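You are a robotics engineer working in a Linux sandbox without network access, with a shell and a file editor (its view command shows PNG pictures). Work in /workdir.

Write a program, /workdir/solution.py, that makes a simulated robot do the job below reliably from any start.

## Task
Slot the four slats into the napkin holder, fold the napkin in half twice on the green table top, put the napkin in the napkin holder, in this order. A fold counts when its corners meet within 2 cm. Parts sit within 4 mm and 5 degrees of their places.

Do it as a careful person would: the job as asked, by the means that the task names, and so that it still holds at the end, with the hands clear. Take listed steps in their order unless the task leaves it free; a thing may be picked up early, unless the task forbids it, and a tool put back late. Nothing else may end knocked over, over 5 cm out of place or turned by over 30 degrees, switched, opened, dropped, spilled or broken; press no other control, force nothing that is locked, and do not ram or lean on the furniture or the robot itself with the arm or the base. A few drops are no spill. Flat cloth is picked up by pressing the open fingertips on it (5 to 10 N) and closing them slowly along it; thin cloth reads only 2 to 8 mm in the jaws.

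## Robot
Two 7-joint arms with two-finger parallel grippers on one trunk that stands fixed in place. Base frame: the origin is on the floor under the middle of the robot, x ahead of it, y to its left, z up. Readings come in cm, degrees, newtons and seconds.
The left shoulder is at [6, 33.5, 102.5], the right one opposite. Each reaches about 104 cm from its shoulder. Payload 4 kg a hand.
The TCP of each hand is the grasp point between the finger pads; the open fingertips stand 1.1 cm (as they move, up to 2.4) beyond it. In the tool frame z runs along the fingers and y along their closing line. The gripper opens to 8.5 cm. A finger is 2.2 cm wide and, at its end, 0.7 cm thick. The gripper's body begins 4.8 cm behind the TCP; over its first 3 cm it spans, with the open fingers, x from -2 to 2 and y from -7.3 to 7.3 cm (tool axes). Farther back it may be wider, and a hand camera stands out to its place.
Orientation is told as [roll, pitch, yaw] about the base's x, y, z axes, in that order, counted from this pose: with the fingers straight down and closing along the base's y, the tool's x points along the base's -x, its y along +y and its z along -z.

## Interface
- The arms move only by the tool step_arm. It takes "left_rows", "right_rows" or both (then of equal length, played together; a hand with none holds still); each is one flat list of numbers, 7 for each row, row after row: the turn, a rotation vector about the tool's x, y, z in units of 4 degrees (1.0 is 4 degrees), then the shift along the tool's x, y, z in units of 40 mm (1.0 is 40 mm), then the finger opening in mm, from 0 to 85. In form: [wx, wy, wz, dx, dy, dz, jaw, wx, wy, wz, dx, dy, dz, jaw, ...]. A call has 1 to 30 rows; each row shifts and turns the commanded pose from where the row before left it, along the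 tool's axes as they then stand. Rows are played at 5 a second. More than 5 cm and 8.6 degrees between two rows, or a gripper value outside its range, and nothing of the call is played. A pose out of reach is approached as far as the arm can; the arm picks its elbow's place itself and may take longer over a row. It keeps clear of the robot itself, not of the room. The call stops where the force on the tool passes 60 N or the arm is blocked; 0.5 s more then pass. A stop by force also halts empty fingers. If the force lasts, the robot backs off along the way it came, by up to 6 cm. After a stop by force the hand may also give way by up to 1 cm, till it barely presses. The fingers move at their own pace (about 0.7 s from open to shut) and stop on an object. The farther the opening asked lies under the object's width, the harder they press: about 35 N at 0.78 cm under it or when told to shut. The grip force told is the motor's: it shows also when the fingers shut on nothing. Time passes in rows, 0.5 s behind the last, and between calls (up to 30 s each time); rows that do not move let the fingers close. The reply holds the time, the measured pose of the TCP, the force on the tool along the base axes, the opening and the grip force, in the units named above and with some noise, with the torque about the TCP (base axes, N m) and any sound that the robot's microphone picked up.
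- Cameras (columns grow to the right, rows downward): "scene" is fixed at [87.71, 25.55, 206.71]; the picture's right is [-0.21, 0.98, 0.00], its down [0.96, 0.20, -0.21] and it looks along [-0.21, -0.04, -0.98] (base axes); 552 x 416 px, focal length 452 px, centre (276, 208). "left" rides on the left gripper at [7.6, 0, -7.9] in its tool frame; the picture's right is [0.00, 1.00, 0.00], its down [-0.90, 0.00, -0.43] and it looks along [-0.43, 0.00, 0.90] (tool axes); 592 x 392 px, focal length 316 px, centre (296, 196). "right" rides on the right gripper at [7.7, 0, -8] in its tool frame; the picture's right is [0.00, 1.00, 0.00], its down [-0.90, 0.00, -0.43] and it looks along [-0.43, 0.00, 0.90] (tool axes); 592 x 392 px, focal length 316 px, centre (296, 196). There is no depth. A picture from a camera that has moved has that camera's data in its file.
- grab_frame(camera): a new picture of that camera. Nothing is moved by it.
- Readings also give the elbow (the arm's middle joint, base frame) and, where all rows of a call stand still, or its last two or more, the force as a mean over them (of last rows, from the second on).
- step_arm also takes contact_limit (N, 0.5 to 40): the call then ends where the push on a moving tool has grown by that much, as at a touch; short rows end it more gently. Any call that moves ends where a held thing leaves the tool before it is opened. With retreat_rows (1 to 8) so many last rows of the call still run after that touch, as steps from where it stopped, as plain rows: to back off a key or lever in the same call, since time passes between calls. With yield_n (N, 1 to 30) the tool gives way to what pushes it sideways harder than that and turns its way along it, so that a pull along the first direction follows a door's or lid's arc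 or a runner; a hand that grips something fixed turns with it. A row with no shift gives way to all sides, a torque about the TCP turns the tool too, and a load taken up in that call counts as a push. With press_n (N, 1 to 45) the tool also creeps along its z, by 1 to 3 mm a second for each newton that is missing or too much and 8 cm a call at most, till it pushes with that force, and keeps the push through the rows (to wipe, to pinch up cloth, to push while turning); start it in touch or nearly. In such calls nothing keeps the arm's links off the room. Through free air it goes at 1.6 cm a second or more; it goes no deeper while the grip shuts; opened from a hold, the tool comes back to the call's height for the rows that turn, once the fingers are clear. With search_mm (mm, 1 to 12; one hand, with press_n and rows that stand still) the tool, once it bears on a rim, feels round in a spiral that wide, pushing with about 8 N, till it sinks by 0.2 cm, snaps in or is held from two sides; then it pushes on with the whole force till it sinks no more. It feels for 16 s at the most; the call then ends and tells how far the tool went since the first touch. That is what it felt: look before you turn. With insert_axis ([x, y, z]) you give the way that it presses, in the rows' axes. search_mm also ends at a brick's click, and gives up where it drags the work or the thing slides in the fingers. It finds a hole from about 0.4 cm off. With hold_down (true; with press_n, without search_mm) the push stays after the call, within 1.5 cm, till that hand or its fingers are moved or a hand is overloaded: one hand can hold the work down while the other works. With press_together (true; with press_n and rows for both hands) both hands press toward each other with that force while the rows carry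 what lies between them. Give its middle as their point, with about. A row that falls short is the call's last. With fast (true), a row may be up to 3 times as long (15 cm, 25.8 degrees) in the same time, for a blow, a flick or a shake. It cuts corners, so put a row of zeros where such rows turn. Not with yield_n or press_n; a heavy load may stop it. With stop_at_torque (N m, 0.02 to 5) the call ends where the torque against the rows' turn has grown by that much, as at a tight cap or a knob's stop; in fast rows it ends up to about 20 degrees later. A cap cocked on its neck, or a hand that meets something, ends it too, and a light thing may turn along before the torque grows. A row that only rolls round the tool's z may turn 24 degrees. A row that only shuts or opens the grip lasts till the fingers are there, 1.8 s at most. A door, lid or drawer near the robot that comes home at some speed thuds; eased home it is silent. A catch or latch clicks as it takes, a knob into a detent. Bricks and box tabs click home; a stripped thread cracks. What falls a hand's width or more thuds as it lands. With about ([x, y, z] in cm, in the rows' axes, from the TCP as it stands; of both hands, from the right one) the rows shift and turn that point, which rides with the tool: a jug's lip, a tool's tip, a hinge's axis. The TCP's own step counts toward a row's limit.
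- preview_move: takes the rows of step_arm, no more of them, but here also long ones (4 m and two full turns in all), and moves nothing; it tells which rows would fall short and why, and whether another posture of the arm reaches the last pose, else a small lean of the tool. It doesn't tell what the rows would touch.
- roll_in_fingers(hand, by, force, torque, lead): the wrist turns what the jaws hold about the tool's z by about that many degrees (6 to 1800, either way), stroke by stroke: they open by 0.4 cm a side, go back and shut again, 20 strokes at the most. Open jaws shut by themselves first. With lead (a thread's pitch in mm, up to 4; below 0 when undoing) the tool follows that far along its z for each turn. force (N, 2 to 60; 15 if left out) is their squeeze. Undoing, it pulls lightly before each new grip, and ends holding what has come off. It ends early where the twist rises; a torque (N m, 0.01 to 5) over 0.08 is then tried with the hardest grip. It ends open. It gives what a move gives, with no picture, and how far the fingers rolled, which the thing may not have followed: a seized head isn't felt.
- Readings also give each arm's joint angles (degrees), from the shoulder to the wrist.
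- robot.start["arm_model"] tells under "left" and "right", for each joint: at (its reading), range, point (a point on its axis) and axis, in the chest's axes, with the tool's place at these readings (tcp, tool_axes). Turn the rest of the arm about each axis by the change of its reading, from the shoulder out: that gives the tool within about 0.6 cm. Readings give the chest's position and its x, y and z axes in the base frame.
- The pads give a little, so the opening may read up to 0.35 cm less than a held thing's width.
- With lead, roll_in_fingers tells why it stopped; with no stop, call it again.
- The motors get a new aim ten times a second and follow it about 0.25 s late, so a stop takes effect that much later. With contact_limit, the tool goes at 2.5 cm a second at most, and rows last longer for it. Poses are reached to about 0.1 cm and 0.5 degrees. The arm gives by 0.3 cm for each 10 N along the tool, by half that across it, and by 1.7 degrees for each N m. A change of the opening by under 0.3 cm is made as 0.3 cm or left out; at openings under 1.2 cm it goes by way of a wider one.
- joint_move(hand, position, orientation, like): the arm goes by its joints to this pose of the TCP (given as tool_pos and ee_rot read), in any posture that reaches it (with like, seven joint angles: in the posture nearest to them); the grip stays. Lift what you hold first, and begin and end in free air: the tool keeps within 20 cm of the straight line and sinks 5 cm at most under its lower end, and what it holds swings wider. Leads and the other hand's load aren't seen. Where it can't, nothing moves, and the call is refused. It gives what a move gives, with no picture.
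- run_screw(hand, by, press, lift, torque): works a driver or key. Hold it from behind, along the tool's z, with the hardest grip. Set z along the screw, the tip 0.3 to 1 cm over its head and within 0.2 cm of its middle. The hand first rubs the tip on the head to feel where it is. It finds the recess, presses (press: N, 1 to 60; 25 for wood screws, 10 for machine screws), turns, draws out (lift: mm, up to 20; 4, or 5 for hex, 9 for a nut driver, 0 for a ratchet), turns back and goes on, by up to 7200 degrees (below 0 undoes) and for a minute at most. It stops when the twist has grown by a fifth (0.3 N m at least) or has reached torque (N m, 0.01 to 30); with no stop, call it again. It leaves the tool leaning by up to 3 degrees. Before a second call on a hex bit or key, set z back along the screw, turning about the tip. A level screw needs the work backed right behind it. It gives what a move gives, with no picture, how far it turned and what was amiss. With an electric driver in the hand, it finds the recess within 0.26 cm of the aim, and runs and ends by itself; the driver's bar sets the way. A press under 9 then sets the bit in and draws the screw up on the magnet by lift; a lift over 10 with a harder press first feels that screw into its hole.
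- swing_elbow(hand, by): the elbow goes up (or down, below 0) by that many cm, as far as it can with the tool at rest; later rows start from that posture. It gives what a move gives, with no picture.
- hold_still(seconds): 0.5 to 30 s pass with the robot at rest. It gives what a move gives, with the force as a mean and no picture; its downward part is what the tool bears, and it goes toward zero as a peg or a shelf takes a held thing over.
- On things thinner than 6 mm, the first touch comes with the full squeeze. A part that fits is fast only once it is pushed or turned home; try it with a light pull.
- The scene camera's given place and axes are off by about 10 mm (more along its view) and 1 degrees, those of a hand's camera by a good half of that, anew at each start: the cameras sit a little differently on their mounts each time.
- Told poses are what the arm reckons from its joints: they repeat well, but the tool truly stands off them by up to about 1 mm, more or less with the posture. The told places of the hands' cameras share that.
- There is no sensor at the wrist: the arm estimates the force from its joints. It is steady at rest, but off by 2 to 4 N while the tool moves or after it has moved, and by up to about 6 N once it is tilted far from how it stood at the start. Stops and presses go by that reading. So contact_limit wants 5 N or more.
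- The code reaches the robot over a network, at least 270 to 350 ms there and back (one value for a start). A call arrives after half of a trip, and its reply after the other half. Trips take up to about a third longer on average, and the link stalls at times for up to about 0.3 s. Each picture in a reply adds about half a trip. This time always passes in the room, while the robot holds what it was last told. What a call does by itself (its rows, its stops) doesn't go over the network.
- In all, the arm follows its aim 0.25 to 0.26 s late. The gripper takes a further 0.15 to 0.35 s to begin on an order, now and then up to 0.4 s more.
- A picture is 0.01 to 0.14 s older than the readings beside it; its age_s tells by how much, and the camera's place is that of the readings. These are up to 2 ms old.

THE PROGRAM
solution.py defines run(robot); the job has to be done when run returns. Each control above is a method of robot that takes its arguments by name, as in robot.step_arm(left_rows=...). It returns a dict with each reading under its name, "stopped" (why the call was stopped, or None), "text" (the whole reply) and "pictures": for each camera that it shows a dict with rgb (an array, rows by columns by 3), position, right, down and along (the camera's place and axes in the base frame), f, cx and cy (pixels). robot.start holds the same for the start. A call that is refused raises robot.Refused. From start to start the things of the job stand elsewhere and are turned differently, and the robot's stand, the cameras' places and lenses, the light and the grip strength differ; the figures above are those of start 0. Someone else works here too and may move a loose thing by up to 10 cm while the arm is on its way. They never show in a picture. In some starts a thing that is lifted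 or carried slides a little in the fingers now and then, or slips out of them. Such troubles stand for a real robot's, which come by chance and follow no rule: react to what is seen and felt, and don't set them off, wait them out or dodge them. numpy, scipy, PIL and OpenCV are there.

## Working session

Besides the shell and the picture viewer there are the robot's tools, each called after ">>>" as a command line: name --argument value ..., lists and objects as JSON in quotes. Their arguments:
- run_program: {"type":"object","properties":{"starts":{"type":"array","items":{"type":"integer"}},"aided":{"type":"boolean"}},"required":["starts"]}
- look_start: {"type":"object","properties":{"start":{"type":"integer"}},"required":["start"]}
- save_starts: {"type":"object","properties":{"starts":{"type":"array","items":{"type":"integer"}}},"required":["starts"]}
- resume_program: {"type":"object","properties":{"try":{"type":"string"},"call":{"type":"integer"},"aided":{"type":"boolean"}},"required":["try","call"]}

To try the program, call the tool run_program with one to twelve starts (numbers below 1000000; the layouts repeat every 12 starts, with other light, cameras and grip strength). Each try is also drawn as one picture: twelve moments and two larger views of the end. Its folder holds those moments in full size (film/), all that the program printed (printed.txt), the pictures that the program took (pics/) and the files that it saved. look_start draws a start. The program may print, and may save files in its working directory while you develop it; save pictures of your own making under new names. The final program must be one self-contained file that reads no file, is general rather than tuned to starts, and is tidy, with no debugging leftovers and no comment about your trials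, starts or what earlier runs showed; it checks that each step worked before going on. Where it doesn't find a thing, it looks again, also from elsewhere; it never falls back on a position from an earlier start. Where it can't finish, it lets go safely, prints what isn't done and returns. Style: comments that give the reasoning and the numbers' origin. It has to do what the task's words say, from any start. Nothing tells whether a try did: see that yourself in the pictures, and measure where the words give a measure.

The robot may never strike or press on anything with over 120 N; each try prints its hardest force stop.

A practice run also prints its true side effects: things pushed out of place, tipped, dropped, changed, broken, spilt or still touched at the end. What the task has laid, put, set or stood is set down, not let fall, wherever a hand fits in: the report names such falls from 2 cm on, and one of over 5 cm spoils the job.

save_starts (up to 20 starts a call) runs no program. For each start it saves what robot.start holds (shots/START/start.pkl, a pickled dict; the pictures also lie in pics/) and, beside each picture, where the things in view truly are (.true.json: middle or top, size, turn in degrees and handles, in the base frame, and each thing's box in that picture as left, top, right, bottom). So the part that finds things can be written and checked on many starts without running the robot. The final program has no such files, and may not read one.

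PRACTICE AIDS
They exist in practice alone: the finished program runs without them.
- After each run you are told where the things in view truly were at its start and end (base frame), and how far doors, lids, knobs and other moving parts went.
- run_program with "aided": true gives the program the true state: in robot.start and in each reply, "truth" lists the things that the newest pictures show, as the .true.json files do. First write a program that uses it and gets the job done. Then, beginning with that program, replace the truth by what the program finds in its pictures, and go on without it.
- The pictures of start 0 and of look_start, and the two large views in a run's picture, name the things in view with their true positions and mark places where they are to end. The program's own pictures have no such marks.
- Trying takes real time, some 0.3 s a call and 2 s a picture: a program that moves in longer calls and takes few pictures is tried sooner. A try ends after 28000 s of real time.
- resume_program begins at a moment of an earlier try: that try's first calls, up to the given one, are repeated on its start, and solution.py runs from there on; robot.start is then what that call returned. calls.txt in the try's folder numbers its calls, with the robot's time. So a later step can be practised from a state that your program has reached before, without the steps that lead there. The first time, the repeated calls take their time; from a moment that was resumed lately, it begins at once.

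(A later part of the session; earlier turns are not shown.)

```bash
cd /workdir; cat src/d_slats.py
```

```text
# ---------------------------------------------------------------- slats

class Grip:
    """The tool's pose in the frame of a slat."""

    def __init__(self, place, axes):
        self.place, self.axes = np.array(place, float), axes

    @classmethod
    def by_faces(cls, tilt):
        """From the top edge, the fingers leaning along the slat. They go as deep as the links behind the pads, which
        flare 3.2 cm from the tips, allow between slats. The place along the slat leaves its far end 0.7 cm inside the
        picture, whose border is 6.4 degrees ahead of the fingers; near 32 degrees that is the slat's middle."""
        c, s = math.cos(math.radians(tilt)), math.sin(math.radians(tilt))
        height = 2.42 * c + 1.1 * s - (3.2 * c - 0.25 * s)
        axes = join_axes(0, tilt)
        camera = axes @ CAMERA_PLACE
        sight = camera[0] + (camera[2] + height) * math.tan(math.radians(tilt + 5))
        return cls([max(-4.0, 9.65 + 0.7 - sight), 0.0, 2.0 + height], axes)

    @classmethod
    def by_edges(cls, tilt):
        """For a slat that lies on its face: near one end, leaving the middle to the other hand, with the fingertips
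        0.2 cm above the underside so as not to catch what it lies on."""
        axes = turn_by([-90, 0, 0]) @ join_axes(0, tilt)
        lowest = axes @ [-1.1 * (tilt > 0), 0, tip_reach(4.0)]
        return cls(np.array([5.5, -0.45 + 0.2, 0.0]) - lowest * [0.5, 1, 0], axes)

    @classmethod
    def between(cls, tool, slat):
        return cls(slat.local(tool[0]), slat.axes.T @ tool[1])

    def tool(self, slat, *opening):
        return (slat.world(self.place), slat.axes @ self.axes, *opening)

    def slat(self, tool):
        axes = tool[1] @ self.axes.T
        return Slat(tool[0] - axes @ self.place, axes)


def raised(slat, by, direction=UP):
    return Slat(slat.place + direction * by, slat.axes)


class Slatting:
    """Brings the slats into the holder, one at a time, each time starting from what is seen."""
    TILTS = sorted(range(8, 54, 2), key=lambda tilt: abs(tilt - 31))
    # The height of a carried slat over the table. If it slides till it hangs by the pads' corners, one end sinks by
    # 4.5 cm; it then still clears the seated slats.
    CARRY = 10.0

    def __init__(self, bench):
        self.bench, self.arms = bench, bench.arms
        self.grips = {}  # how each hand last took a slat

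    def run(self):
        bench, hand, reason = self.bench, None, "the slats do not stay in the holder"
        for _ in range(24):
            try:
                view = bench.inspect_holder(hand)
                if bench.seated and not self.within_reach(bench.holder, 0.8):
                    hand = self.fetch_holder()
                elif len(bench.seated) < 4:
                    hand = self.next_slat(view)
                else:
                    return
            except Mishap as mishap:
                hand, reason = None, mishap
                self.let_go()
        raise GiveUp(reason)

    # -- finding

    def loose_spots(self, views):
        """Places with red that is not a seated slat, those nearest the holder first, as they may be in the way."""
        bench = self.bench
        cells, seated = bench.table_cells(2.0, 1.0), [bench.holder.slot(k) for k in bench.seated]
        red = np.any([v.shows(grow(grow(v.red & ~grow(v.cover(seated), 3), -1), 1), cells) for v in views], axis=0)
        spots = [rectangle(cells[patch & red])[0] for patch in patches(grow(red, 5), 1) if (patch & red).sum() > 20]
        return sorted(spots, key=lambda spot: apart(spot, bench.holder.place))

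    def next_slat(self, holder_view):
        bench = self.bench
        spots = self.loose_spots([holder_view, bench.look("scene")])
        for attempt in range(3):
            for spot in spots:
                hand = bench.nearer_hand(spot)
                outward = azimuth_of(spot - self.arms.shoulder[hand])
                slants = [unit(outward + turn + 25 * attempt)[:2] * lean for turn, lean in ((65, 38), (-65, 38), (0, 0))]
                views = [bench.look_at(hand, spot, 31, slant) for slant in slants]
                slats = find_slats(views, spot, bench.level, [bench.holder.slot(k) for k in bench.seated])
                if slats:
                    return self.handle(slats)
            # An arm may have hidden them, or they were moved meanwhile.
            bench.rest(*HANDS)
            spots = self.loose_spots([bench.look("scene")])
        raise Mishap("a slat is missing")

    # -- planning

    def reaches(self, hand, grip, slat, back=UP, spare=0.8):
        return all(self.arms.margin(hand, *grip.tool(raised(slat, by, back))) > spare for by in (0, 6.5))

    def clearance(self, points, others):
        return min(points[:, 2].min() - self.bench.level, *(thing.distance(points).min() for thing in others))

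    def room_for(self, grip, slat, opening, back, others):
        """Whether the open hand can come in along `back`, and the slat be lifted, without touching anything."""
        place, axes = grip.tool(slat)
        points = place + gripper_points(opening) @ axes.T
        return (all(self.clearance(points + back * by, others) > 0.12 for by in (0, 1.5, 3, 5))
                and all(self.clearance(raised(slat, by).world(Slat.body), others) > -0.35 for by in (1, 2)))

    def seats(self, hand, grip, slot, spare=0.8):
        """Whether the hand reaches the slot, also with the slat pitched as it goes in."""
        return (self.reaches(hand, grip, slot, UP, spare)
                and self.reaches(hand, grip, raised(slot.moved([0, 0, 0, 0, -7, 0]), 3), 0 * UP, spare))

    def slots_for(self, hand, grip):
        """The empty sides, each with its direction, in which this hand can seat a slat held that way."""
        bench = self.bench
        return [(k, way) for k in range(4) for way in (1, -1)
                if k not in bench.seated and self.seats(hand, grip, bench.holder.slot(k).flipped(way, 1))]

    def face_grips(self, slat):
        """(hand, grip, slat) for each way in which a hand reaches a slat that stands on its edge, the best first."""
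        ways = [(hand, Grip.by_faces(tilt), slat.flipped(way, 1))
                for tilt, hand, way in itertools.product(self.TILTS, HANDS, (1, -1))]
        return [way for way in ways if slat.axes[2, 2] > 0.75 and self.reaches(*way, slat.axes[:, 2])]

    def within_reach(self, holder, spare):
        """Whether each empty side can be filled, and the hands need not lean onto the slats to lay the napkin in,
        which they would from 86 cm on."""
        ways = list(itertools.product(HANDS, map(Grip.by_faces, self.TILTS[::3]), (1, -1)))
        return max(apart(holder.place, shoulder) for shoulder in self.arms.shoulder.values()) < 87 - spare and all(
            any(self.seats(hand, grip, holder.slot(k).flipped(way, 1), spare) for hand, grip, way in ways)
            for k in range(4) if k not in self.bench.seated)

    def free_places(self):
        """Upright poses that leave room for the hand, far enough inside the rim for a slat to topple. Bare table comes
        first, as a slat may wrinkle the napkin, and then nearness to the holder. None runs along the napkin's edge."""
        bench = self.bench
        taken, middles = bench.taken_places()[::3], bench.table_cells(2.0, -6.0, 2.5).reshape(-1, 3)
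        slats = [Slat(middle, turn_z(turn)) for middle in middles for turn in range(10, 180, 20)
                 if max(apart(middle, shoulder) for shoulder in self.arms.shoulder.values()) < 95]
        slats = [slat for slat in slats if bench.inside_rim(slat.world(CUBE * Slat.boxes[0, 1])).min() > 5
                 and slat.distance(taken).min() > 5.5]
        slats.sort(key=lambda slat: ((slat.distance(bench.cloth) < 1).any(), apart(slat.place, bench.holder.place)))
        return [slat.flipped(way, 1) for slat in slats for way in (1, -1)]

    def relay_places(self):
        """The free places from which a hand can take a slat on to an empty side, with some reach to spare."""
        takers = [(hand, grip) for grip in map(Grip.by_faces, self.TILTS[::3]) for hand in HANDS
                  if self.slots_for(hand, grip)]
        return [place for place in self.free_places() if any(
            self.reaches(hand, grip, place.flipped(way, 1), UP, 1.6) for hand, grip in takers for way in (1, -1))]

    def handle(self, slats):
        """Takes one of the slats a step on: into a side, to where the other hand reaches it, or back on its edge.
        Returns the hand that is left over the holder, if any."""
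        bench = self.bench
        slats = [s.flipped(1, 1 if s.axes[2, 2] > 0 else -1) for s in slats]
        # Whatever lies on top goes first; of a row, the one that is nearest the robot.
        slats.sort(key=lambda s: (-round(s.place[2] - bench.level - 2.6), s.place[0]))
        jobs = [(s, [bench.holder] + [o for o in slats if o is not s]) for s in slats]
        holds = [(hand, grip, source) for slat, others in jobs for hand, grip, source in self.face_grips(slat)
                 if self.room_for(grip, source, 2.0, slat.axes[:, 2], others)]
        for hand, grip, source in holds:
            # If the last slat of the row is out of reach, the first one draws the rack nearer while it still can.
            row = [s for s in slats if (np.abs(source.local(s.place)) < [2.5, 11, 0.4]).all()]
            if not all(map(self.face_grips, row)):
                inward = unit(azimuth_of(self.arms.shoulder[hand] - source.place))
                return self.drag(hand, grip, [source, raised(source, 2.2, inward)])
            sides = self.slots_for(hand, grip)
            if sides:
                self.seat(hand, self.take(hand, grip, source, 2.0), *sides[0])
                return hand
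        places = self.relay_places()
        for (hand, grip, source), place in itertools.product(holds, places):
            if self.reaches(hand, grip, place):
                return self.stand(hand, self.take(hand, grip, source, 2.0), place)
        for slat, others in jobs:
            plan = self.edge_grip(slat, others)
            if plan:
                return self.turn_up(*plan, places)
        if slats[0].axes[2, 2] > 0.95 and 0.25 < slats[0].lowest() - bench.level < 0.8:  # the rack's floor is 0.5 cm high
            raise Mishap("a slat in the rack cannot be taken")
        return self.shift(*jobs[0])

    def edge_grip(self, slat, others):
        if abs(slat.axes[2, 1]) < 0.55:
            return None
        for tilt, opening, way, hand in itertools.product((0, 10, 20, 30), (5.6, 4.7), (1, -1), HANDS):
            grip, source = Grip.by_edges(tilt), slat.flipped(way, way if slat.axes[2, 1] > 0 else -way)
            if self.reaches(hand, grip, source) and self.room_for(grip, source, opening, source.axes[:, 1], others):
                return hand, grip, source, opening
        return None

    # -- doing

    def close_on(self, hand, grip, slat, opening, freedom):
        """Comes over the slat, measures it once more from there, and grips it. Returns the grip as it came out."""
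        bench, arms = self.bench, self.arms
        back = slat.axes[:, 1 if opening > 3 else 2]
        bench.go({hand: [grip.tool(raised(slat, 6.5, back), 6.5)]})
        view = bench.look(hand)
        slat = fit(slat, [view], freedom, (10, 6, 4, 3, 2))
        if slat.support[0] < 0.4 or filled_share(slat, [view]) < 0.85:
            raise Mishap("the slat is no longer where it was")
        bench.go({hand: [grip.tool(raised(slat, by, back), opening) for by in (6.0, 4.0, 3.7, 3.7)]})
        if not arms.move(hand, grip.tool(slat, opening), step=0.8, contact_limit=9):
            raise Mishap("the fingers met something")
        thickness = 4.0 if opening > 3 else 0.9
        arms.grip([hand], thickness + 0.4, 0, 0)
        if not thickness - 0.45 < arms.width(hand) < thickness + 0.3:
            raise Mishap("the slat is not in the fingers")
        # The pads centre the slat and turn it square to themselves; along them it stays as it lay.
        found = Grip.between(arms.pose(hand), slat)
        closing = np.abs(grip.axes[:, 1]).round()
        turn = Rotation.from_matrix(found.axes @ grip.axes.T).as_rotvec(degrees=True)
        self.grips[hand] = Grip(found.place * (1 - closing), turn_by(turn * closing) @ grip.axes)
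        return self.grips[hand]

    def take(self, hand, grip, slat, opening):
        bench = self.bench
        bench.rest(OTHER[hand])
        if self.arms.pose(hand)[0][2] < bench.level + 13:
            bench.rise([hand], 6)
        grip = self.close_on(hand, grip, slat, opening, [0.4, 0.2, 0.15, 1, 1, 1])
        bench.rise([hand], max(3.5, bench.level + self.CARRY - slat.lowest()))
        self.check_held(hand)
        return grip

    def check_held(self, hand):
        if self.arms.width(hand) < 0.45:
            raise Mishap("the slat slipped out")

    def carry(self, hand, grip, goal):
        """Over everything on the table, and bowed away from its near edge, beyond which a slat could not be saved."""
        bench, arms = self.bench, self.arms
        start, end, way = arms.pose(hand), grip.tool(goal), []
        count = int(max(apart(start[0], end[0]) / 3.6, abs(arms.angles(hand, *start) - arms.angles(hand, *end)).sum() / 7)) + 2
        for share in np.linspace(0, 1, count + 1)[1:]:
            place, axes = arms.between(hand, start, end, share)
            bow = min(1.0, 4 * share, 4 - 4 * share) * max(0.0, 14 - bench.inside_rim(place))
            place = place + bench.table.axes[:, 0] * bow * min(1.0, apart(start[0], end[0]) / 30)
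            place = place + UP * max(0.0, bench.level + self.CARRY - grip.slat((place, axes)).lowest()) * (share < 1)
            inward = unit(azimuth_of(arms.shoulder[hand] - place))
            way.append((place + inward * max(0.0, arms.posture(hand, place, axes)[0] - 72.6), axes))
        whole = arms.follow({hand: way}, 4.6)
        self.check_held(hand)
        if not whole:
            raise Mishap("the slat could not be carried there")

    def seat(self, hand, grip, side, way):
        """The slots taper by 2 mm on each side, but lengthwise there is 1 mm of play and no lead-in. So the near end
        goes in first, 3 mm short of its post; it is slid up to the post, which puts the far end right, and the far end
        is then lowered."""
        bench, arms = self.bench, self.arms
        self.carry(hand, grip, raised(bench.holder.slot(side).flipped(way, 1), bench.level + self.CARRY - bench.holder.place[2]))
        view = bench.look(hand)
        self.check_held(hand)
        expected = grip.slat(view.tool())
        held = fit(expected, [view], [0.4, 0.1, 0.3, 0, 1, 0.3], (14, 9, 5, 3, 2))
        # A slat that sinks or turns in the fingers stays on the line of sight. Only its thickness in the picture tells
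        # of that, to about 0.8 cm.
        slid = fit(held, [view], [2, 0.1, 2, 0, 15, 0.5], (5, 4, 3, 3, 2))
        if held.support[0] < 0.25 or apart(held.place, expected.place) > 1 or slid.lowest() < expected.lowest() - 1.3:
            self.grips[hand] = Grip.between(view.tool(), slid)
            raise Mishap("the slat has slid in the fingers")
        hidden = grow(view.cover([held]) | view.dark, 1)
        holder = fit(bench.holder, [view], [0.12, 0.12, 0, 0, 0, 0.15], (4, 3, 2), hidden=hidden)
        if holder.support[0] < 0.35:
            raise Mishap("the holder is no longer where it was")
        seen, slot = Grip.between(view.tool(), held), holder.slot(side).flipped(way, 1)

        def pose(short, height, pitch):
            """The near lower corner so far from the slot's end and above its floor."""
            axes = slot.axes @ turn_by([0, -pitch, 0])
            corner = slot.world([short - Holder.SLOT_END, 0, height - 2.0])
            return seen.tool(Slat(corner + axes @ [9.65, 0, 2.0], axes))

        bench.go({hand: [pose(0.4, 5.0, 7), pose(0.4, 4.0, 7)]}, 1.5)
        # The end's face leans over the post by 1.1 cm x tan(pitch); 1 mm more makes sure of the touch.
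        way_in = [pose(0.4, 2.1, 7)] * 2 + [pose(0.02 * pitch - 0.1, 2.1, pitch) for pitch in (7, 7, 5.5, 4, 2.5, 1, 0)]
        arms.move(hand, *way_in, pose(0.0, -0.5, 0), step=0.45, contact_limit=9)
        self.check_held(hand)
        if arms.pose(hand)[0][2] - pose(0, 0, 0)[0][2] > 1.0:
            raise Mishap("the slat does not go in")
        self.release(hand)

    def release(self, hand):
        self.arms.grip([hand], *(self.arms.width(hand) + more for more in (0.6, 1.5, 1.5)))
        self.bench.rise([hand], 4)
        self.bench.rise([hand], 6, 6.0)

    def stand(self, hand, grip, place):
        self.carry(hand, grip, raised(place, self.CARRY))
        self.arms.move(hand, grip.tool(raised(place, 2.2)), step=2.0)
        # A push levels a slat that has turned in the fingers.
        self.arms.move(hand, grip.tool(raised(place, -0.4)), step=0.45, contact_limit=8)
        self.release(hand)

    def fetch_holder(self):
        """Takes the holder by a seated slat and slides it within reach, by as little of the 5 cm and 30 degrees that
        count as out of place as will do."""
        bench, holder = self.bench, self.bench.holder
        inward = [holder.axes.T @ unit(azimuth_of(shoulder - holder.place)) for shoulder in self.arms.shoulder.values()]
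        changes = [np.r_[way * shift, 0, 0, turn] for way in inward for shift in range(14) for turn in range(-24, 25, 4)]
        for change in sorted(changes, key=lambda c: (np.linalg.norm(c[:3]) / 5) ** 4 + (c[5] / 30) ** 4):
            if not self.within_reach(holder.moved(change), 1.6):
                continue
            for tilt, hand, k, way in itertools.product(self.TILTS, HANDS, bench.seated, (1, -1)):
                grip = Grip.by_faces(tilt)
                slats = [holder.moved(change * share).slot(k).flipped(way, 1) for share in np.linspace(0, 1, 9)]
                if self.reaches(hand, grip, slats[0]) and self.reaches(hand, grip, slats[-1]):
                    self.drag(hand, grip, slats)
                    bench.holder = holder.moved(change)
                    return hand
        raise GiveUp("the holder stands out of reach")

    def drag(self, hand, grip, slats):
        self.bench.rest(OTHER[hand])
        grip = self.close_on(hand, grip, slats[0], 2.0, [0.1, 0.1, 0.05, 0, 0, 0.5])
        self.arms.move(hand, *map(grip.tool, slats[1:]), step=0.5, contact_limit=20)
        self.release(hand)

    def turn_up(self, hand, grip, slat, opening, places):
        """A slat that lies on its face is lifted by its edges and rolled by 45 degrees; the other hand, leaning 45
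        degrees the other way, takes it by its faces."""
        bench, arms, taker = self.bench, self.arms, OTHER[hand]
        grips = sorted((Grip.by_faces(t) for t in self.TILTS if t > 22), key=lambda g: not self.slots_for(taker, g))
        # Both arms reach best midway between the shoulders; 12 cm up, the leaning hands clear a filled holder.
        middle = (arms.shoulder["left"] + arms.shoulder["right"]) / 2
        meetings = sorted(bench.table_cells(12.0, -15.0, 3.0).reshape(-1, 3), key=lambda p: apart(p, middle + [62, 12, 0]))
        for second, meeting, turn in itertools.product(grips, meetings[:40], (0, 15, -15)):
            offered = Slat(meeting, turn_z(turn) @ turn_by([90 - 45 * SIDE[hand], 0, 0]))
            taken = offered.flipped(1, SIDE[hand])
            if (self.reaches(hand, grip, offered, offered.axes[:, 1], 2.5)
                    and self.reaches(taker, second, taken, 2 * taken.axes[:, 2], 2.5)):
                break
        else:
            raise GiveUp("there is no room to turn a slat upright")
        grip = self.take(hand, grip, slat, opening)
        self.carry(hand, grip, offered)
        taken = grip.slat(arms.pose(hand)).flipped(1, SIDE[hand])
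        bench.go({taker: [second.tool(raised(taken, 13, taken.axes[:, 2]), 6.5)]})
        self.check_held(hand)
        second = self.close_on(taker, second, taken, 2.6, [0.5, 0.5, 0.1, 1, 0.5, 5])
        place, axes = arms.pose(hand)
        arms.grip([hand], 4.8, 5.8, 5.8)
        bench.go({hand: [(place + offered.axes[:, 1] * by, axes) for by in (2.5, 6.5)]}, 2.0)
        bench.rest(hand)
        sides = self.slots_for(taker, second)
        if sides:
            self.seat(taker, second, *sides[0])
            return taker
        return self.set_down(taker, places)

    def shift(self, slat, others):
        """Where no finger fits beside the slat, a fingertip pressed on it draws it to where one does."""
        bench, arms = self.bench, self.arms
        hand = bench.nearer_hand(slat.place)
        shifts = [unit(a) * d for d in (2.5, 5) for a in range(0, 360, 30)]
        room = [self.clearance(slat.world(Slat.body) + s + 0.3 * UP, others) + bool(self.edge_grip(raised(slat, 1, s), others))
                for s in shifts]
        shift, top = shifts[int(np.argmax(room))], slat.world(Slat.body)[np.abs(Slat.body[:, 0]) < 1]
        top = top[top[:, 2] > top[:, 2].max() - 0.3].mean(0) + 0.2 * UP
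        outward = azimuth_of(top - arms.shoulder[hand])
        for tilt in range(0, 50, 5):
            axes = join_axes(outward, *unit(outward)[:2] * tilt)
            place = top - axes[:, 2] * tip_reach(0) + UP * 1.1 * abs(axes[2, 0])
            if min(arms.margin(hand, place + p, axes) for p in (shift, 8 * UP)) > 1:
                break
        bench.rest(OTHER[hand])
        bench.go({hand: [(place + 8 * UP, axes, 0), (place + 1.5 * UP, axes, 0)]})
        arms.move(hand, (place - 0.8 * UP, axes), step=0.45, contact_limit=6)
        arms.move(hand, (arms.pose(hand)[0] + shift, axes), step=0.5, press_n=5)
        bench.rise([hand], 10)

    def let_go(self):
        """After a mishap: the hands come up, and a slat still held is set down on clear table."""
        bench, arms = self.bench, self.arms
        for hand in HANDS:
            height = arms.pose(hand)[0][2] - bench.level
            if height < 11:
                bench.rise([hand], 12 - height, 0 if arms.holds(hand) else max(arms.jaw[hand], 1.6))
        for hand in sorted(HANDS, key=arms.holds):
            for _ in range(3):
                try:
                    if arms.holds(hand):
                        self.set_down(hand, self.free_places())
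                    bench.rest(hand)
                    break
                except Mishap:
                    bench.rise([hand], bench.level + 24 - arms.pose(hand)[0][2])
                    arms.reset_posture(hand)
            if arms.holds(hand):
                raise GiveUp("a slat cannot be set down")

    def set_down(self, hand, places):
        """Sets the slat down as it is held, upright or flat, on the first of the places that needs no wide turn."""
        grip = self.grips[hand]
        if self.arms.width(hand) > 3:
            places = [Slat(p.place - 1.55 * UP, p.axes @ turn_by([90, 0, 0])) for p in places]
        now = grip.slat(self.arms.pose(hand)).axes[:, 0]
        for place in sorted(places, key=lambda p: p.axes[:, 0] @ now < 0.4):
            if self.reaches(hand, grip, place):
                return self.stand(hand, grip, place)
        raise Mishap("there is no room to set a slat down")
```

```bash
cd /workdir; cat src/e_napkin.py; cat src/y_run.py
```

```text
# ---------------------------------------------------------------- napkin

def key(x=0.0, y=0.0, z=0.0, lean=0.0, turn=0.0, opening=0.0):
    """A state of the hands at the napkin, or a change of one: a place in the rim's frame, the fingers' lean away from
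    the robot, a turn about the vertical, and the opening."""
    return np.array([x, y, z, lean, turn, opening], float)


INWARD = np.array([key(y=-SIDE[hand]) for hand in HANDS])  # each hand 1 cm towards the other


def path(keys, pitch):
    """One key for each row, from the first (left out) through the others, at `pitch` cm or 5 x `pitch` degrees a row."""
    counts = [math.ceil(np.linalg.norm((b - a) * key(1, 1, 1, 0.2, 0.2), axis=-1).max() / pitch)
              for a, b in zip(keys, keys[1:])]
    return [k for a, b, count in zip(keys, keys[1:], counts) for k in np.linspace(a, b, count + 1)[1:]]


def arc(start, end, bulge, count):
    """Keys on a parabola whose middle stands off the straight line by `bulge`."""
    return [start + (end - start) * t + bulge * 4 * t * (1 - t) for t in np.linspace(0, 1, count + 1)[1:]]


class Hem:
    """How the two hands hold an edge of the napkin that overhangs the table's rim.

    A pinch from above leaves a pleat and a loose corner, and may miss the lower layers. At the rim one finger gets
    under the edge, and the pads take all layers flat by their faces, a known way from the corners.
    The fingers lean 33 degrees away from the robot, as far as the elbows allow there. A hand's lean to the side only
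    turns its pads in their own plane: it keeps the left wrist bent and clear of the right hand's camera, and it gives
    the right hand more reach."""
    LEAN = 33
    BITE = key(0.3, 0, 0.5, LEAN)  # where the fingertips meet: the lower one just clears the rim on its way there

    def __init__(self, napkin, side_leans, insets):
        self.y = napkin.corners[:2, 1].mean()
        self.bite = self.BITE + key(y=self.y)
        self.across = dict(zip(HANDS, napkin.corners[:2, 1] - self.y))
        self.flaps = np.array([key(self.BITE[0] - x) for x in napkin.corners[:2, 0]])  # the cloth behind the fingertips
        self.flap = self.flaps[:, 0].mean()
        self.hanging = napkin.sides[0] - 0.8 - self.flap  # and before them; bulges and blur add 0.8 cm to an outline
        self.side_leans, self.insets = dict(zip(HANDS, side_leans)), dict(zip(HANDS, insets))

    def fingertips(self, hand, state):
        """The place and axes of this hand's fingertips when the key is that of the middle between both hands."""
        frame = turn_z(state[4]) @ turn_by([0, -state[3], 0])
        slant = abs(math.sin(math.radians(self.side_leans[hand])))
        # The pads, 1.1 cm to either side, keep off the very corner, which droops most and would be doubled over.
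        across = self.across[hand] - SIDE[hand] * (self.insets[hand] + self.flap * slant)
        return (state[:3] + frame @ [0, across, 1.1 * slant],
                frame @ turn_by([self.side_leans[hand], 0, 0]) @ join_axes(90))

    def way_in(self):
        """Keys of the lower fingertips: down before the overhang, under it, and up to the bite as the jaws shut."""
        *before, under = (key(x, 0, z, opening=8) for x, z in ((-5, 3), (-4, -2.8), (-1.2, -2.8)))
        return [self.bite + k for k in [*before, *np.linspace(under, key(), 13)]]

    def ready(self):
        """Above the way in, the hands 4 cm further apart each, to spare their cameras while they turn into place."""
        return self.bite + key(-7.5, 0, 7.5, opening=8) - 4 * INWARD


class Folding:
    """Folds the napkin twice and lays it in the holder, each step starting from what is seen.
    Places are in the rim's frame: x into the table, y to the left, z up from the table top."""

    def __init__(self, bench):
        self.bench, self.arms = bench, bench.arms
        # The table's outline in the scene picture takes in about 1 cm of its side; the first survey corrects the rest.
        self.rim = Rim(bench.table.world([1 - bench.table.boxes[0, 1, 0], 0, 0]), bench.table.axes)
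        self.napkin = None  # its outline at the last survey
        self.obstacles = None  # the y of all else that stands on the table
        self.hem = None  # while the hands are at an edge
        self.side = None  # of the open napkin's outline
        self.folds = 0
        self.open_end = 0.0  # after the second fold, the direction of the side opposite its crease

    def run(self):
        for _ in range(7):
            try:
                spot = self.search()
                for _ in range(12):
                    if apart(self.rim.world(spot), self.bench.holder.place) > 12:
                        spot = self.next_step(self.survey(spot))
                    elif self.lies_inside():
                        return
                raise GiveUp("the napkin does not do as it should")
            except Mishap as mishap:
                reason = mishap
                self.let_go()
        raise GiveUp(reason)

    def next_step(self, napkin):
        """Does what the outline calls for, and returns where that leaves the napkin."""
        if not self.folds:
            self.side = napkin.sides.max()
        halved = napkin.sides < 0.75 * self.side
        self.folds, self.obstacles = int(halved.sum()), self.find_obstacles()
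        # The edge to be taken next has to face the robot: a short end of the strip, the open end of the packet.
        turn = -90 - napkin.turn if halved[0] else -napkin.turn
        if self.folds == 2:
            self.open_end = napkin.turn + 90 * round((self.open_end - napkin.turn) / 90)
            turn = wrap(225 - self.open_end) - 45
        if abs(turn) > 20 or napkin.corners[:, 0].min() < -0.8:
            return self.arrange(turn)
        # Layers that miss each other widen the outline; a corner that is turned over or a heap hollows it.
        if np.abs(napkin.sides - np.where(halved, self.side / 2 + 0.4, self.side)).max() > 2.5 or napkin.fullness < 0.78:
            raise Mishap("the napkin does not lie flat and square")
        return (self.fold, self.fold_over, self.put_away)[self.folds]()

    # -- finding

    def search(self):
        """Roughly where the napkin is: by the scene camera, or else by the hand cameras along the table."""
        bench = self.bench
        bench.rest(*HANDS)
        for y in (None, 30, 0, -30):
            if y is None:
                view = bench.look("scene")
            else:
                target = self.rim.world([15, y - self.rim.place[1], 0])
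                view = bench.look_at(bench.nearer_hand(target), target, 48)
            points = cloth_points(view, self.rim)
            if points is not None:
                return rectangle(points)[0]
        raise Mishap("the napkin is not to be seen")

    def survey(self, spot):
        """Measures the napkin from 48 cm, which takes it in whole. The camera stays 7 cm inside the rim, where the arm
        reaches that high, and aims 7 cm to the right, so that the fingers cover none of the cloth."""
        for _ in range(3):
            slant = self.rim.axes[:2, 0] * math.degrees(math.atan2(spot[0] - 7, 46))
            view = self.bench.look_at("left", self.rim.world(spot - [0, 7, 0]), 48, slant, 90)
            if self.rim.support is None or self.rim.support[0] < 0.5:
                self.rim = fit(self.rim, [view], [2, 0, 0, 0, 0, 2], (20, 10, 5, 3, 2))
            points = cloth_points(view, self.rim)
            if points is None:
                break
            self.napkin = Outline(points)
            if apart(self.napkin.middle, spot) < 6:
                return self.napkin
            spot = self.napkin.middle
        raise Mishap("the napkin is not where it was")

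    def check_unmoved(self):
        """Bare table shows within the outline if the napkin was moved while the hands were on their way."""
        napkin, scene = self.napkin, self.bench.look("scene")
        inner = napkin.corners + 2.2 * np.array([unit(napkin.turn + a) for a in (-45, 45, 135, -135)])
        ring = np.linspace(inner, np.roll(inner, 1, axis=0), 25).reshape(-1, 3)
        if scene.shows(grow(scene.green, -1), self.rim.world(ring)).mean() > 0.08:
            raise Mishap("the napkin has been moved")

    def find_obstacles(self):
        taken = self.rim.local(self.bench.taken_places())
        return taken[taken[:, 0] < 45, 1]  # the napkin never lies further back once it is worked on

    def lane(self, room, wish):
        """The y with that much free table to either side, or as much as there is, nearest the wish (base frame)."""
        return max(self.napkin.middle[1] + np.arange(-14, 14.1, 0.25),
                   key=lambda y: min(np.abs(self.obstacles - y).min(), room) - 0.01 * abs(self.rim.place[1] + y - wish))

    def find_corners(self, hover, expected, outward):
        """With the held edge hovering short of the corners on the table, each hand's camera sees its own one. Returns
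        for each hand the key that would put its held corner over that one, which should be near the key `expected`."""
        expected, errors = np.broadcast_to(expected, (2, 6)), {}
        for up in (0, 2.5):
            if up:
                self.carry([hover + key(z=up)], step=1.3)
            for hand, state in zip(HANDS, expected):
                place = state[:3] + [0, self.hem.across[hand], 0]
                corner = cloth_corner(self.bench.look(hand), self.rim, place, np.array([outward, SIDE[hand]]))
                if corner is not None:
                    errors[hand] = key(*corner - place)
            if len(errors) == 2:
                break
        if not errors:
            raise Mishap("the napkin's lower corners are not to be seen")
        return expected + [errors.get(hand, errors.get(OTHER[hand])) for hand in HANDS]

    # -- moving

    def tips(self, hand, point, axes, opening):
        """The pose that has the fingertips at this point. Near the end of its reach the hand leans outward about
        them, which brings the wrist back."""
        tip, axes = self.rim.world(point), self.rim.axes @ axes
        tilt = np.cross(unit(azimuth_of(tip - self.arms.shoulder[hand])), UP)
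        for extra in range(40):
            leaning = turn_by(tilt * extra) @ axes
            place = tip - leaning[:, 2] * tip_reach(opening)
            if self.arms.posture(hand, place, leaning)[0] < 72:
                break
        return place, leaning, opening

    def slide(self, hand, *keys):
        """Presses the open fingertips on the cloth and takes it along through the keys. The pads grip it better than
        the table does, and 8.5 cm apart they turn it too. 6 N is enough, and leaves no dent."""
        bench, arms = self.bench, self.arms

        def poses(states, up):
            return [self.tips(hand, state[:3] + UP * up, join_axes(state[4]), 8.5) for state in states]

        bench.rest(OTHER[hand])
        bench.go({hand: poses([keys[0] + key(z=z) for z in (8, 3)], 0)})
        bench.go({hand: poses(keys[:1], 0.5)}, 1.0)
        self.check_unmoved()
        arms.grip([hand], *[8.5] * 6, press_n=6)
        depth = arms.pose(hand)[0][2] - poses(keys[:1], 0)[0][0][2]
        arms.move(hand, *poses([*path(keys, 0.8), keys[-1]], depth), press_n=6)
        bench.go({hand: poses([keys[-1] + key(z=z) for z in (1.5, 4, 9)], 0)})

    def pose(self, hand, state, still=0):
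        """With `still`, the key tells the place of the far (1) or near (-1) fingertip instead of the middle of both."""
        point, axes = self.hem.fingertips(hand, state)
        return self.tips(hand, point - still * axes[:, 1] * state[5] / 2, axes, state[5])

    def carry(self, keys, still=0, step=4.0):
        """Takes both hands through the keys, each one key for both or a pair."""
        self.bench.go({hand: [self.pose(hand, np.broadcast_to(pair, (2, 6))[i], still) for pair in keys]
                       for i, hand in enumerate(HANDS)}, step)
        if not np.any(keys[-1][..., 5]) and not self.holds_hem():
            raise Mishap("the napkin is not in the fingers")

    def holds_hem(self):
        """Even one layer keeps the shut jaws 0.2 cm apart."""
        return all(self.arms.jaw[hand] == 0 and self.arms.width(hand) > 0.08 for hand in HANDS)

    def release(self, state, still, steps):
        """Opens to 1.6 cm, waits for the fingers, and draws them off in steps of (opening, ahead, up)."""
        ahead, steps = unit(np.mean(state[..., 4])), [(1.6, 0, 0)] * 4 + steps
        self.carry([state + key(*ahead * x + UP * z, opening=opening) for opening, x, z in steps], still)
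        self.hem = None

    # -- the steps

    def arrange(self, turn):
        """Turns the napkin about its middle, just far enough inside the rim for its corners to swing past. It ends
        where both arms reach it well: the strip, which the right hand has to follow furthest, more to the right."""
        napkin = self.napkin
        radius = np.hypot(*napkin.sides) / 2
        heading = napkin.turn + 90 * (turn < 45)
        start = key(*napkin.middle, turn=heading)
        # The cloth twists a little under the fingers and stays 2.5 % behind.
        turned = key(radius + 0.5, self.lane(radius + 1.5, 26), 0, turn=heading + 1.025 * turn)
        keys = [start, turned]
        if self.folds == 1:
            keys.append(turned + key(y=self.lane(napkin.sides.min() / 2 + 2, 20.5) - turned[1]))
        self.slide("left", *keys)
        self.open_end += turn
        return keys[-1][:3]

    def to_rim(self, lane, overhang):
        """Draws the napkin by its near edge, so that it is pulled and stays flat, till that edge overhangs the rim."""
        for _ in range(3):
            left, right = self.napkin.corners[:2]
            edge, turn = (left + right) / 2, azimuth_of(left - right) - 90
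            # More than 2 cm aside would wrinkle it.
            goal = np.array([-overhang, edge[1] + np.clip(lane - edge[1], -2, 2), 0])
            self.slide("left", key(*edge + unit(turn) * 5, turn=turn), key(*goal + [5, 0, 0]))
            napkin = self.survey(self.napkin.middle + goal - edge)
            napkin.corners[:2, 0] -= 0.3  # the overhang droops by 20 degrees and looks that much shorter than it is
            misses = napkin.corners[:2, 0] + overhang
            if abs(misses.mean()) < 0.65 and np.ptp(misses) < 1.3:
                return
        raise Mishap("the napkin does not come to the table's edge")

    def scoop(self, side_leans, insets):
        hem = self.hem = Hem(self.napkin, side_leans, insets)
        self.carry([hem.ready()], -1)
        self.check_unmoved()
        self.carry(hem.way_in()[:3], -1, 2.5)
        self.carry(hem.way_in()[3:] + [hem.bite] * 3, -1)
        return hem

    def fold(self):
        """The first fold. The open napkin is longer than the right arm reaches, so it is lifted till it hangs free,
        which also smooths it, and is laid out from near the rim: half of it away from the robot, and the rest back."""
        lane = self.lane(20, 20)
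        self.to_rim(lane, 1.9)
        hem = self.scoop((-15, 0), (1.7, 1.7))
        landing, half = 7.5, (hem.hanging + hem.flap) / 2  # the hands need 7.5 cm of table to draw back over
        # The cloth hangs 1 cm before the fingertips, and they go on by 2.5 cm till it lands.
        hung = key(landing - 3.5, lane, hem.hanging + 2, hem.LEAN)
        # It is laid 1.5 cm past its middle, so that the way back rolls the crease into place instead of dragging it.
        laid = key(landing + half + 1.8, lane, hem.hanging - half - 1.5, hem.LEAN)
        hover = key(landing + hem.flap + 4, lane, 4.5, hem.LEAN)
        self.carry(path([hem.bite, key(3, hem.y, 18, hem.LEAN), hung], 2.0))
        self.arms.settle(1.0)  # till it has stopped swinging
        self.carry(path([hung, laid], 1.3))
        self.carry(arc(laid, hover, key(-0.7, 0, 0.7), 10))
        # The pads hold the flap slanting and the cloth stretched: laid flat and let go, its corners come 0.6 cm nearer
        # and 0.2 cm further out.
        goal = self.find_corners(hover, key(landing, lane), -1) + hem.flaps + key(0.6, 0, 0.8, hem.LEAN) + 0.2 * INWARD
        self.carry(path([hover, goal + key(z=1.2), goal], 0.9))
        # The lower finger stays put while the upper one opens, and is then drawn out from under the flap.
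        self.release(goal, -1, [(2.6, -1, 0), (3.6, -2, 0.1), (4.6, -3, 0.2), (5, -4, 0.3), (5, -6, 1.3), (5, -5, 9)])
        return np.array([landing + half / 2, lane, 0])

    def fold_over(self):
        """The second fold. The strip's two layers would part if it hung free, so its far half stays on the table. The
        near end is lifted till it has drawn the far end within reach, and is then turned over onto it."""
        self.to_rim(self.lane(self.napkin.sides[1] / 2 + 2, 20.5), 2.2)
        hem = self.scoop((-25, 10), (1.7, 1.7))
        far = 16.5  # half the strip's length: the crease comes to lie at the rim
        # Up at the rim, then on a quarter circle round the crease. The fingers come upright, as the cloth then runs
        # straight out of them.
        rising = [hem.bite, key(-1, hem.y, 3, hem.LEAN), key(-1.5, hem.y, hem.hanging - far + 4.5, 20)]
        over = [key(far - back, hem.y, up, lean)
                for back, up, lean in ((17, 14, 12), (14.5, 13, 6), (12, 11.7, 3), (9, 9.7, 0), (6.3, 7, 0))]
        self.carry(path(rising + over, 1.2))
        # The fingertips stop short by the flap, which falls forward when they open, and 0.9 cm up, on four layers.
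        corners, short = self.find_corners(over[-1], key(far, hem.y), 1), key(-0.05, 0.3, 0.9) - hem.flaps
        low = corners + short + key(z=0.6)
        self.carry(path([over[-1], low + key(-1.1, 0, 2.1), low], 0.9))
        # Bending the cloth down shifts its lower half by up to 1 cm. The fingers now hide the very corners, but not
        # the edge between them.
        corners[:, 0] = self.find_corners(low, corners + 2 * INWARD, 1)[:, 0]
        goal = corners + short
        self.carry(path([low, goal + key(z=0.6), goal], 0.5))
        self.open_end = 0.0
        # The near finger opens back over the top layer, and the far one then makes way for the flap.
        self.release(goal, 1, [(2.6, 0, 0), (3.6, 0, 0.1), (4.4, 0, 0.2), (4.4, 0, 0.2), (4.4, 0.7, 0.6), (4.4, 1.4, 1),
                               (4.4, 1.4, 2.2), (4.4, -2, 7.2)])
        return np.array([far / 2, hem.y, 0])

    def put_away(self):
        """The packet is taken by its open end, where the pads hold all four layers, so that nothing can swing open.
        Its crease is set down near the holder's far side, and it is laid down towards the robot."""
        bench = self.bench
        Slatting(bench).run()  # measures the holder afresh, and sees that all slats are still seated
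        self.to_rim(self.napkin.middle[1], 2.6)
        # The left pad keeps 3 cm from the first fold's crease, which is stiff enough to prop the jaws open.
        hem = self.scoop((-20, 7), (3.0, 1.7))
        middle, half = self.rim.local(bench.holder.place), (hem.hanging + hem.flap) / 2

        def way_down(turn):
            """The packet passes 2.5 cm over the slats, and at 10 degrees of lean the hands fit between them."""
            return [key(*middle + unit(turn) * (x + 0.2) + UP * z, 10, turn) for x, z in (
                (half, hem.hanging + 6.5), (half, hem.hanging + 0.5), (hem.flap - half, 0.8))]

        def ease(turn):
            """How well the arms reach that way, and how upright the fingers stay."""
            poses = [(hand, *self.pose(hand, state)) for hand in HANDS for state in way_down(turn)]
            return min(min(self.arms.margin(*pose), 0.5) - pose[2][2, 2] for pose in poses)

        # The far side is one of the two that lie ahead.
        side = (azimuth_of(bench.holder.axes[:, 0]) - azimuth_of(self.rim.axes[:, 0])) % 90
        turn = max((turn for turn in (side, side - 90) if abs(turn) < 58), key=ease)
        lifted, (over, landed, down) = key(6, hem.y, hem.hanging + 7.5, hem.LEAN), way_down(turn)
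        self.carry(path([hem.bite, lifted, over], 1.8))
        self.arms.settle(1.0)
        views = [bench.look(hand) for hand in HANDS]
        if max(fit(bench.holder, [view], [0.3, 0.3, 0, 0, 0, 1], (4, 3, 2), hidden=grow(view.cloth | view.dark, 2))
               .support[0] for view in views) < 0.35:
            raise Mishap("the holder is no longer where it was")
        # A nearly straight way down keeps the cloth slack, so that it doesn't drag its crease along.
        self.carry(path([over, landed], 1.2) + arc(landed, down, key(*(UP - unit(turn)) * 0.5), 18))
        self.release(down, 0, [(2.6, 0.4, 0.3), (3.6, 0.3, 0.7), (3.6, 0.3, 1), (3.6, 0.2, 1.4), (4.2, 0.1, 2.2),
                               (5, -0.1, 3.3), (6, -0.3, 4.5), (6, -1, 8.5), (6, -2, 14)])
        return middle

    def lies_inside(self):
        """Whether the packet lies between the slats. If it rides on one, it is slid towards the middle."""
        bench = self.bench
        points = cloth_points(bench.inspect_holder(), self.rim, 1.5)
        if points is None:
            raise Mishap("the napkin is not in the holder")
        self.napkin = Outline(points)
        if self.napkin.sides.max() > 0.75 * self.side:
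            raise GiveUp("the napkin has come unfolded")
        if np.abs(bench.holder.local(self.rim.world(points))[:, :2]).max() < Holder.SLOT_LINE:
            return True
        middles = self.napkin.middle, self.rim.local(bench.holder.place)
        self.slide(bench.nearer_hand(bench.holder.place), *(key(x, y, 1.5) for x, y, _ in middles))
        return False

    def let_go(self):
        """After a mishap. Cloth that both hands still hold is lifted till it hangs free and laid out flat again, with
        the held edge back at the rim; there the hands go out the way they came in."""
        bench, hem = self.bench, self.hem
        try:
            if hem and self.holds_hem():
                hung = key(hem.hanging, hem.y, hem.hanging + 2, hem.LEAN)
                bench.rise(HANDS, 8)
                self.carry([hung], step=1.8)
                self.arms.settle(1.0)
                self.carry(path([hung, hem.bite], 1.3))
            if hem and all(self.rim.local(self.arms.pose(hand)[0])[0] < 1.5 for hand in HANDS):
                shut = not any(self.arms.jaw.values())
                self.carry((hem.way_in()[::-1] if shut else []) + [hem.ready()], -1, 2.5)
        except Mishap:
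            pass
        self.hem = None
        bench.let_go()


# ---------------------------------------------------------------- the job

def run(robot):
    bench, folding = Bench(robot), None
    try:
        bench.calibrate()
        Slatting(bench).run()
        folding = Folding(bench)
        folding.run()
    except (GiveUp, Mishap) as reason:
        print(f"Not done ({reason}): {4 - len(bench.seated)} of the 4 slats, {2 - (folding.folds if folding else 0)} "
              "of the 2 folds, and putting the napkin in the holder.")
    try:
        bench.let_go()
        bench.rest(*HANDS)
    except Mishap as reason:
        print(f"Not done ({reason}): drawing the hands back.")
```

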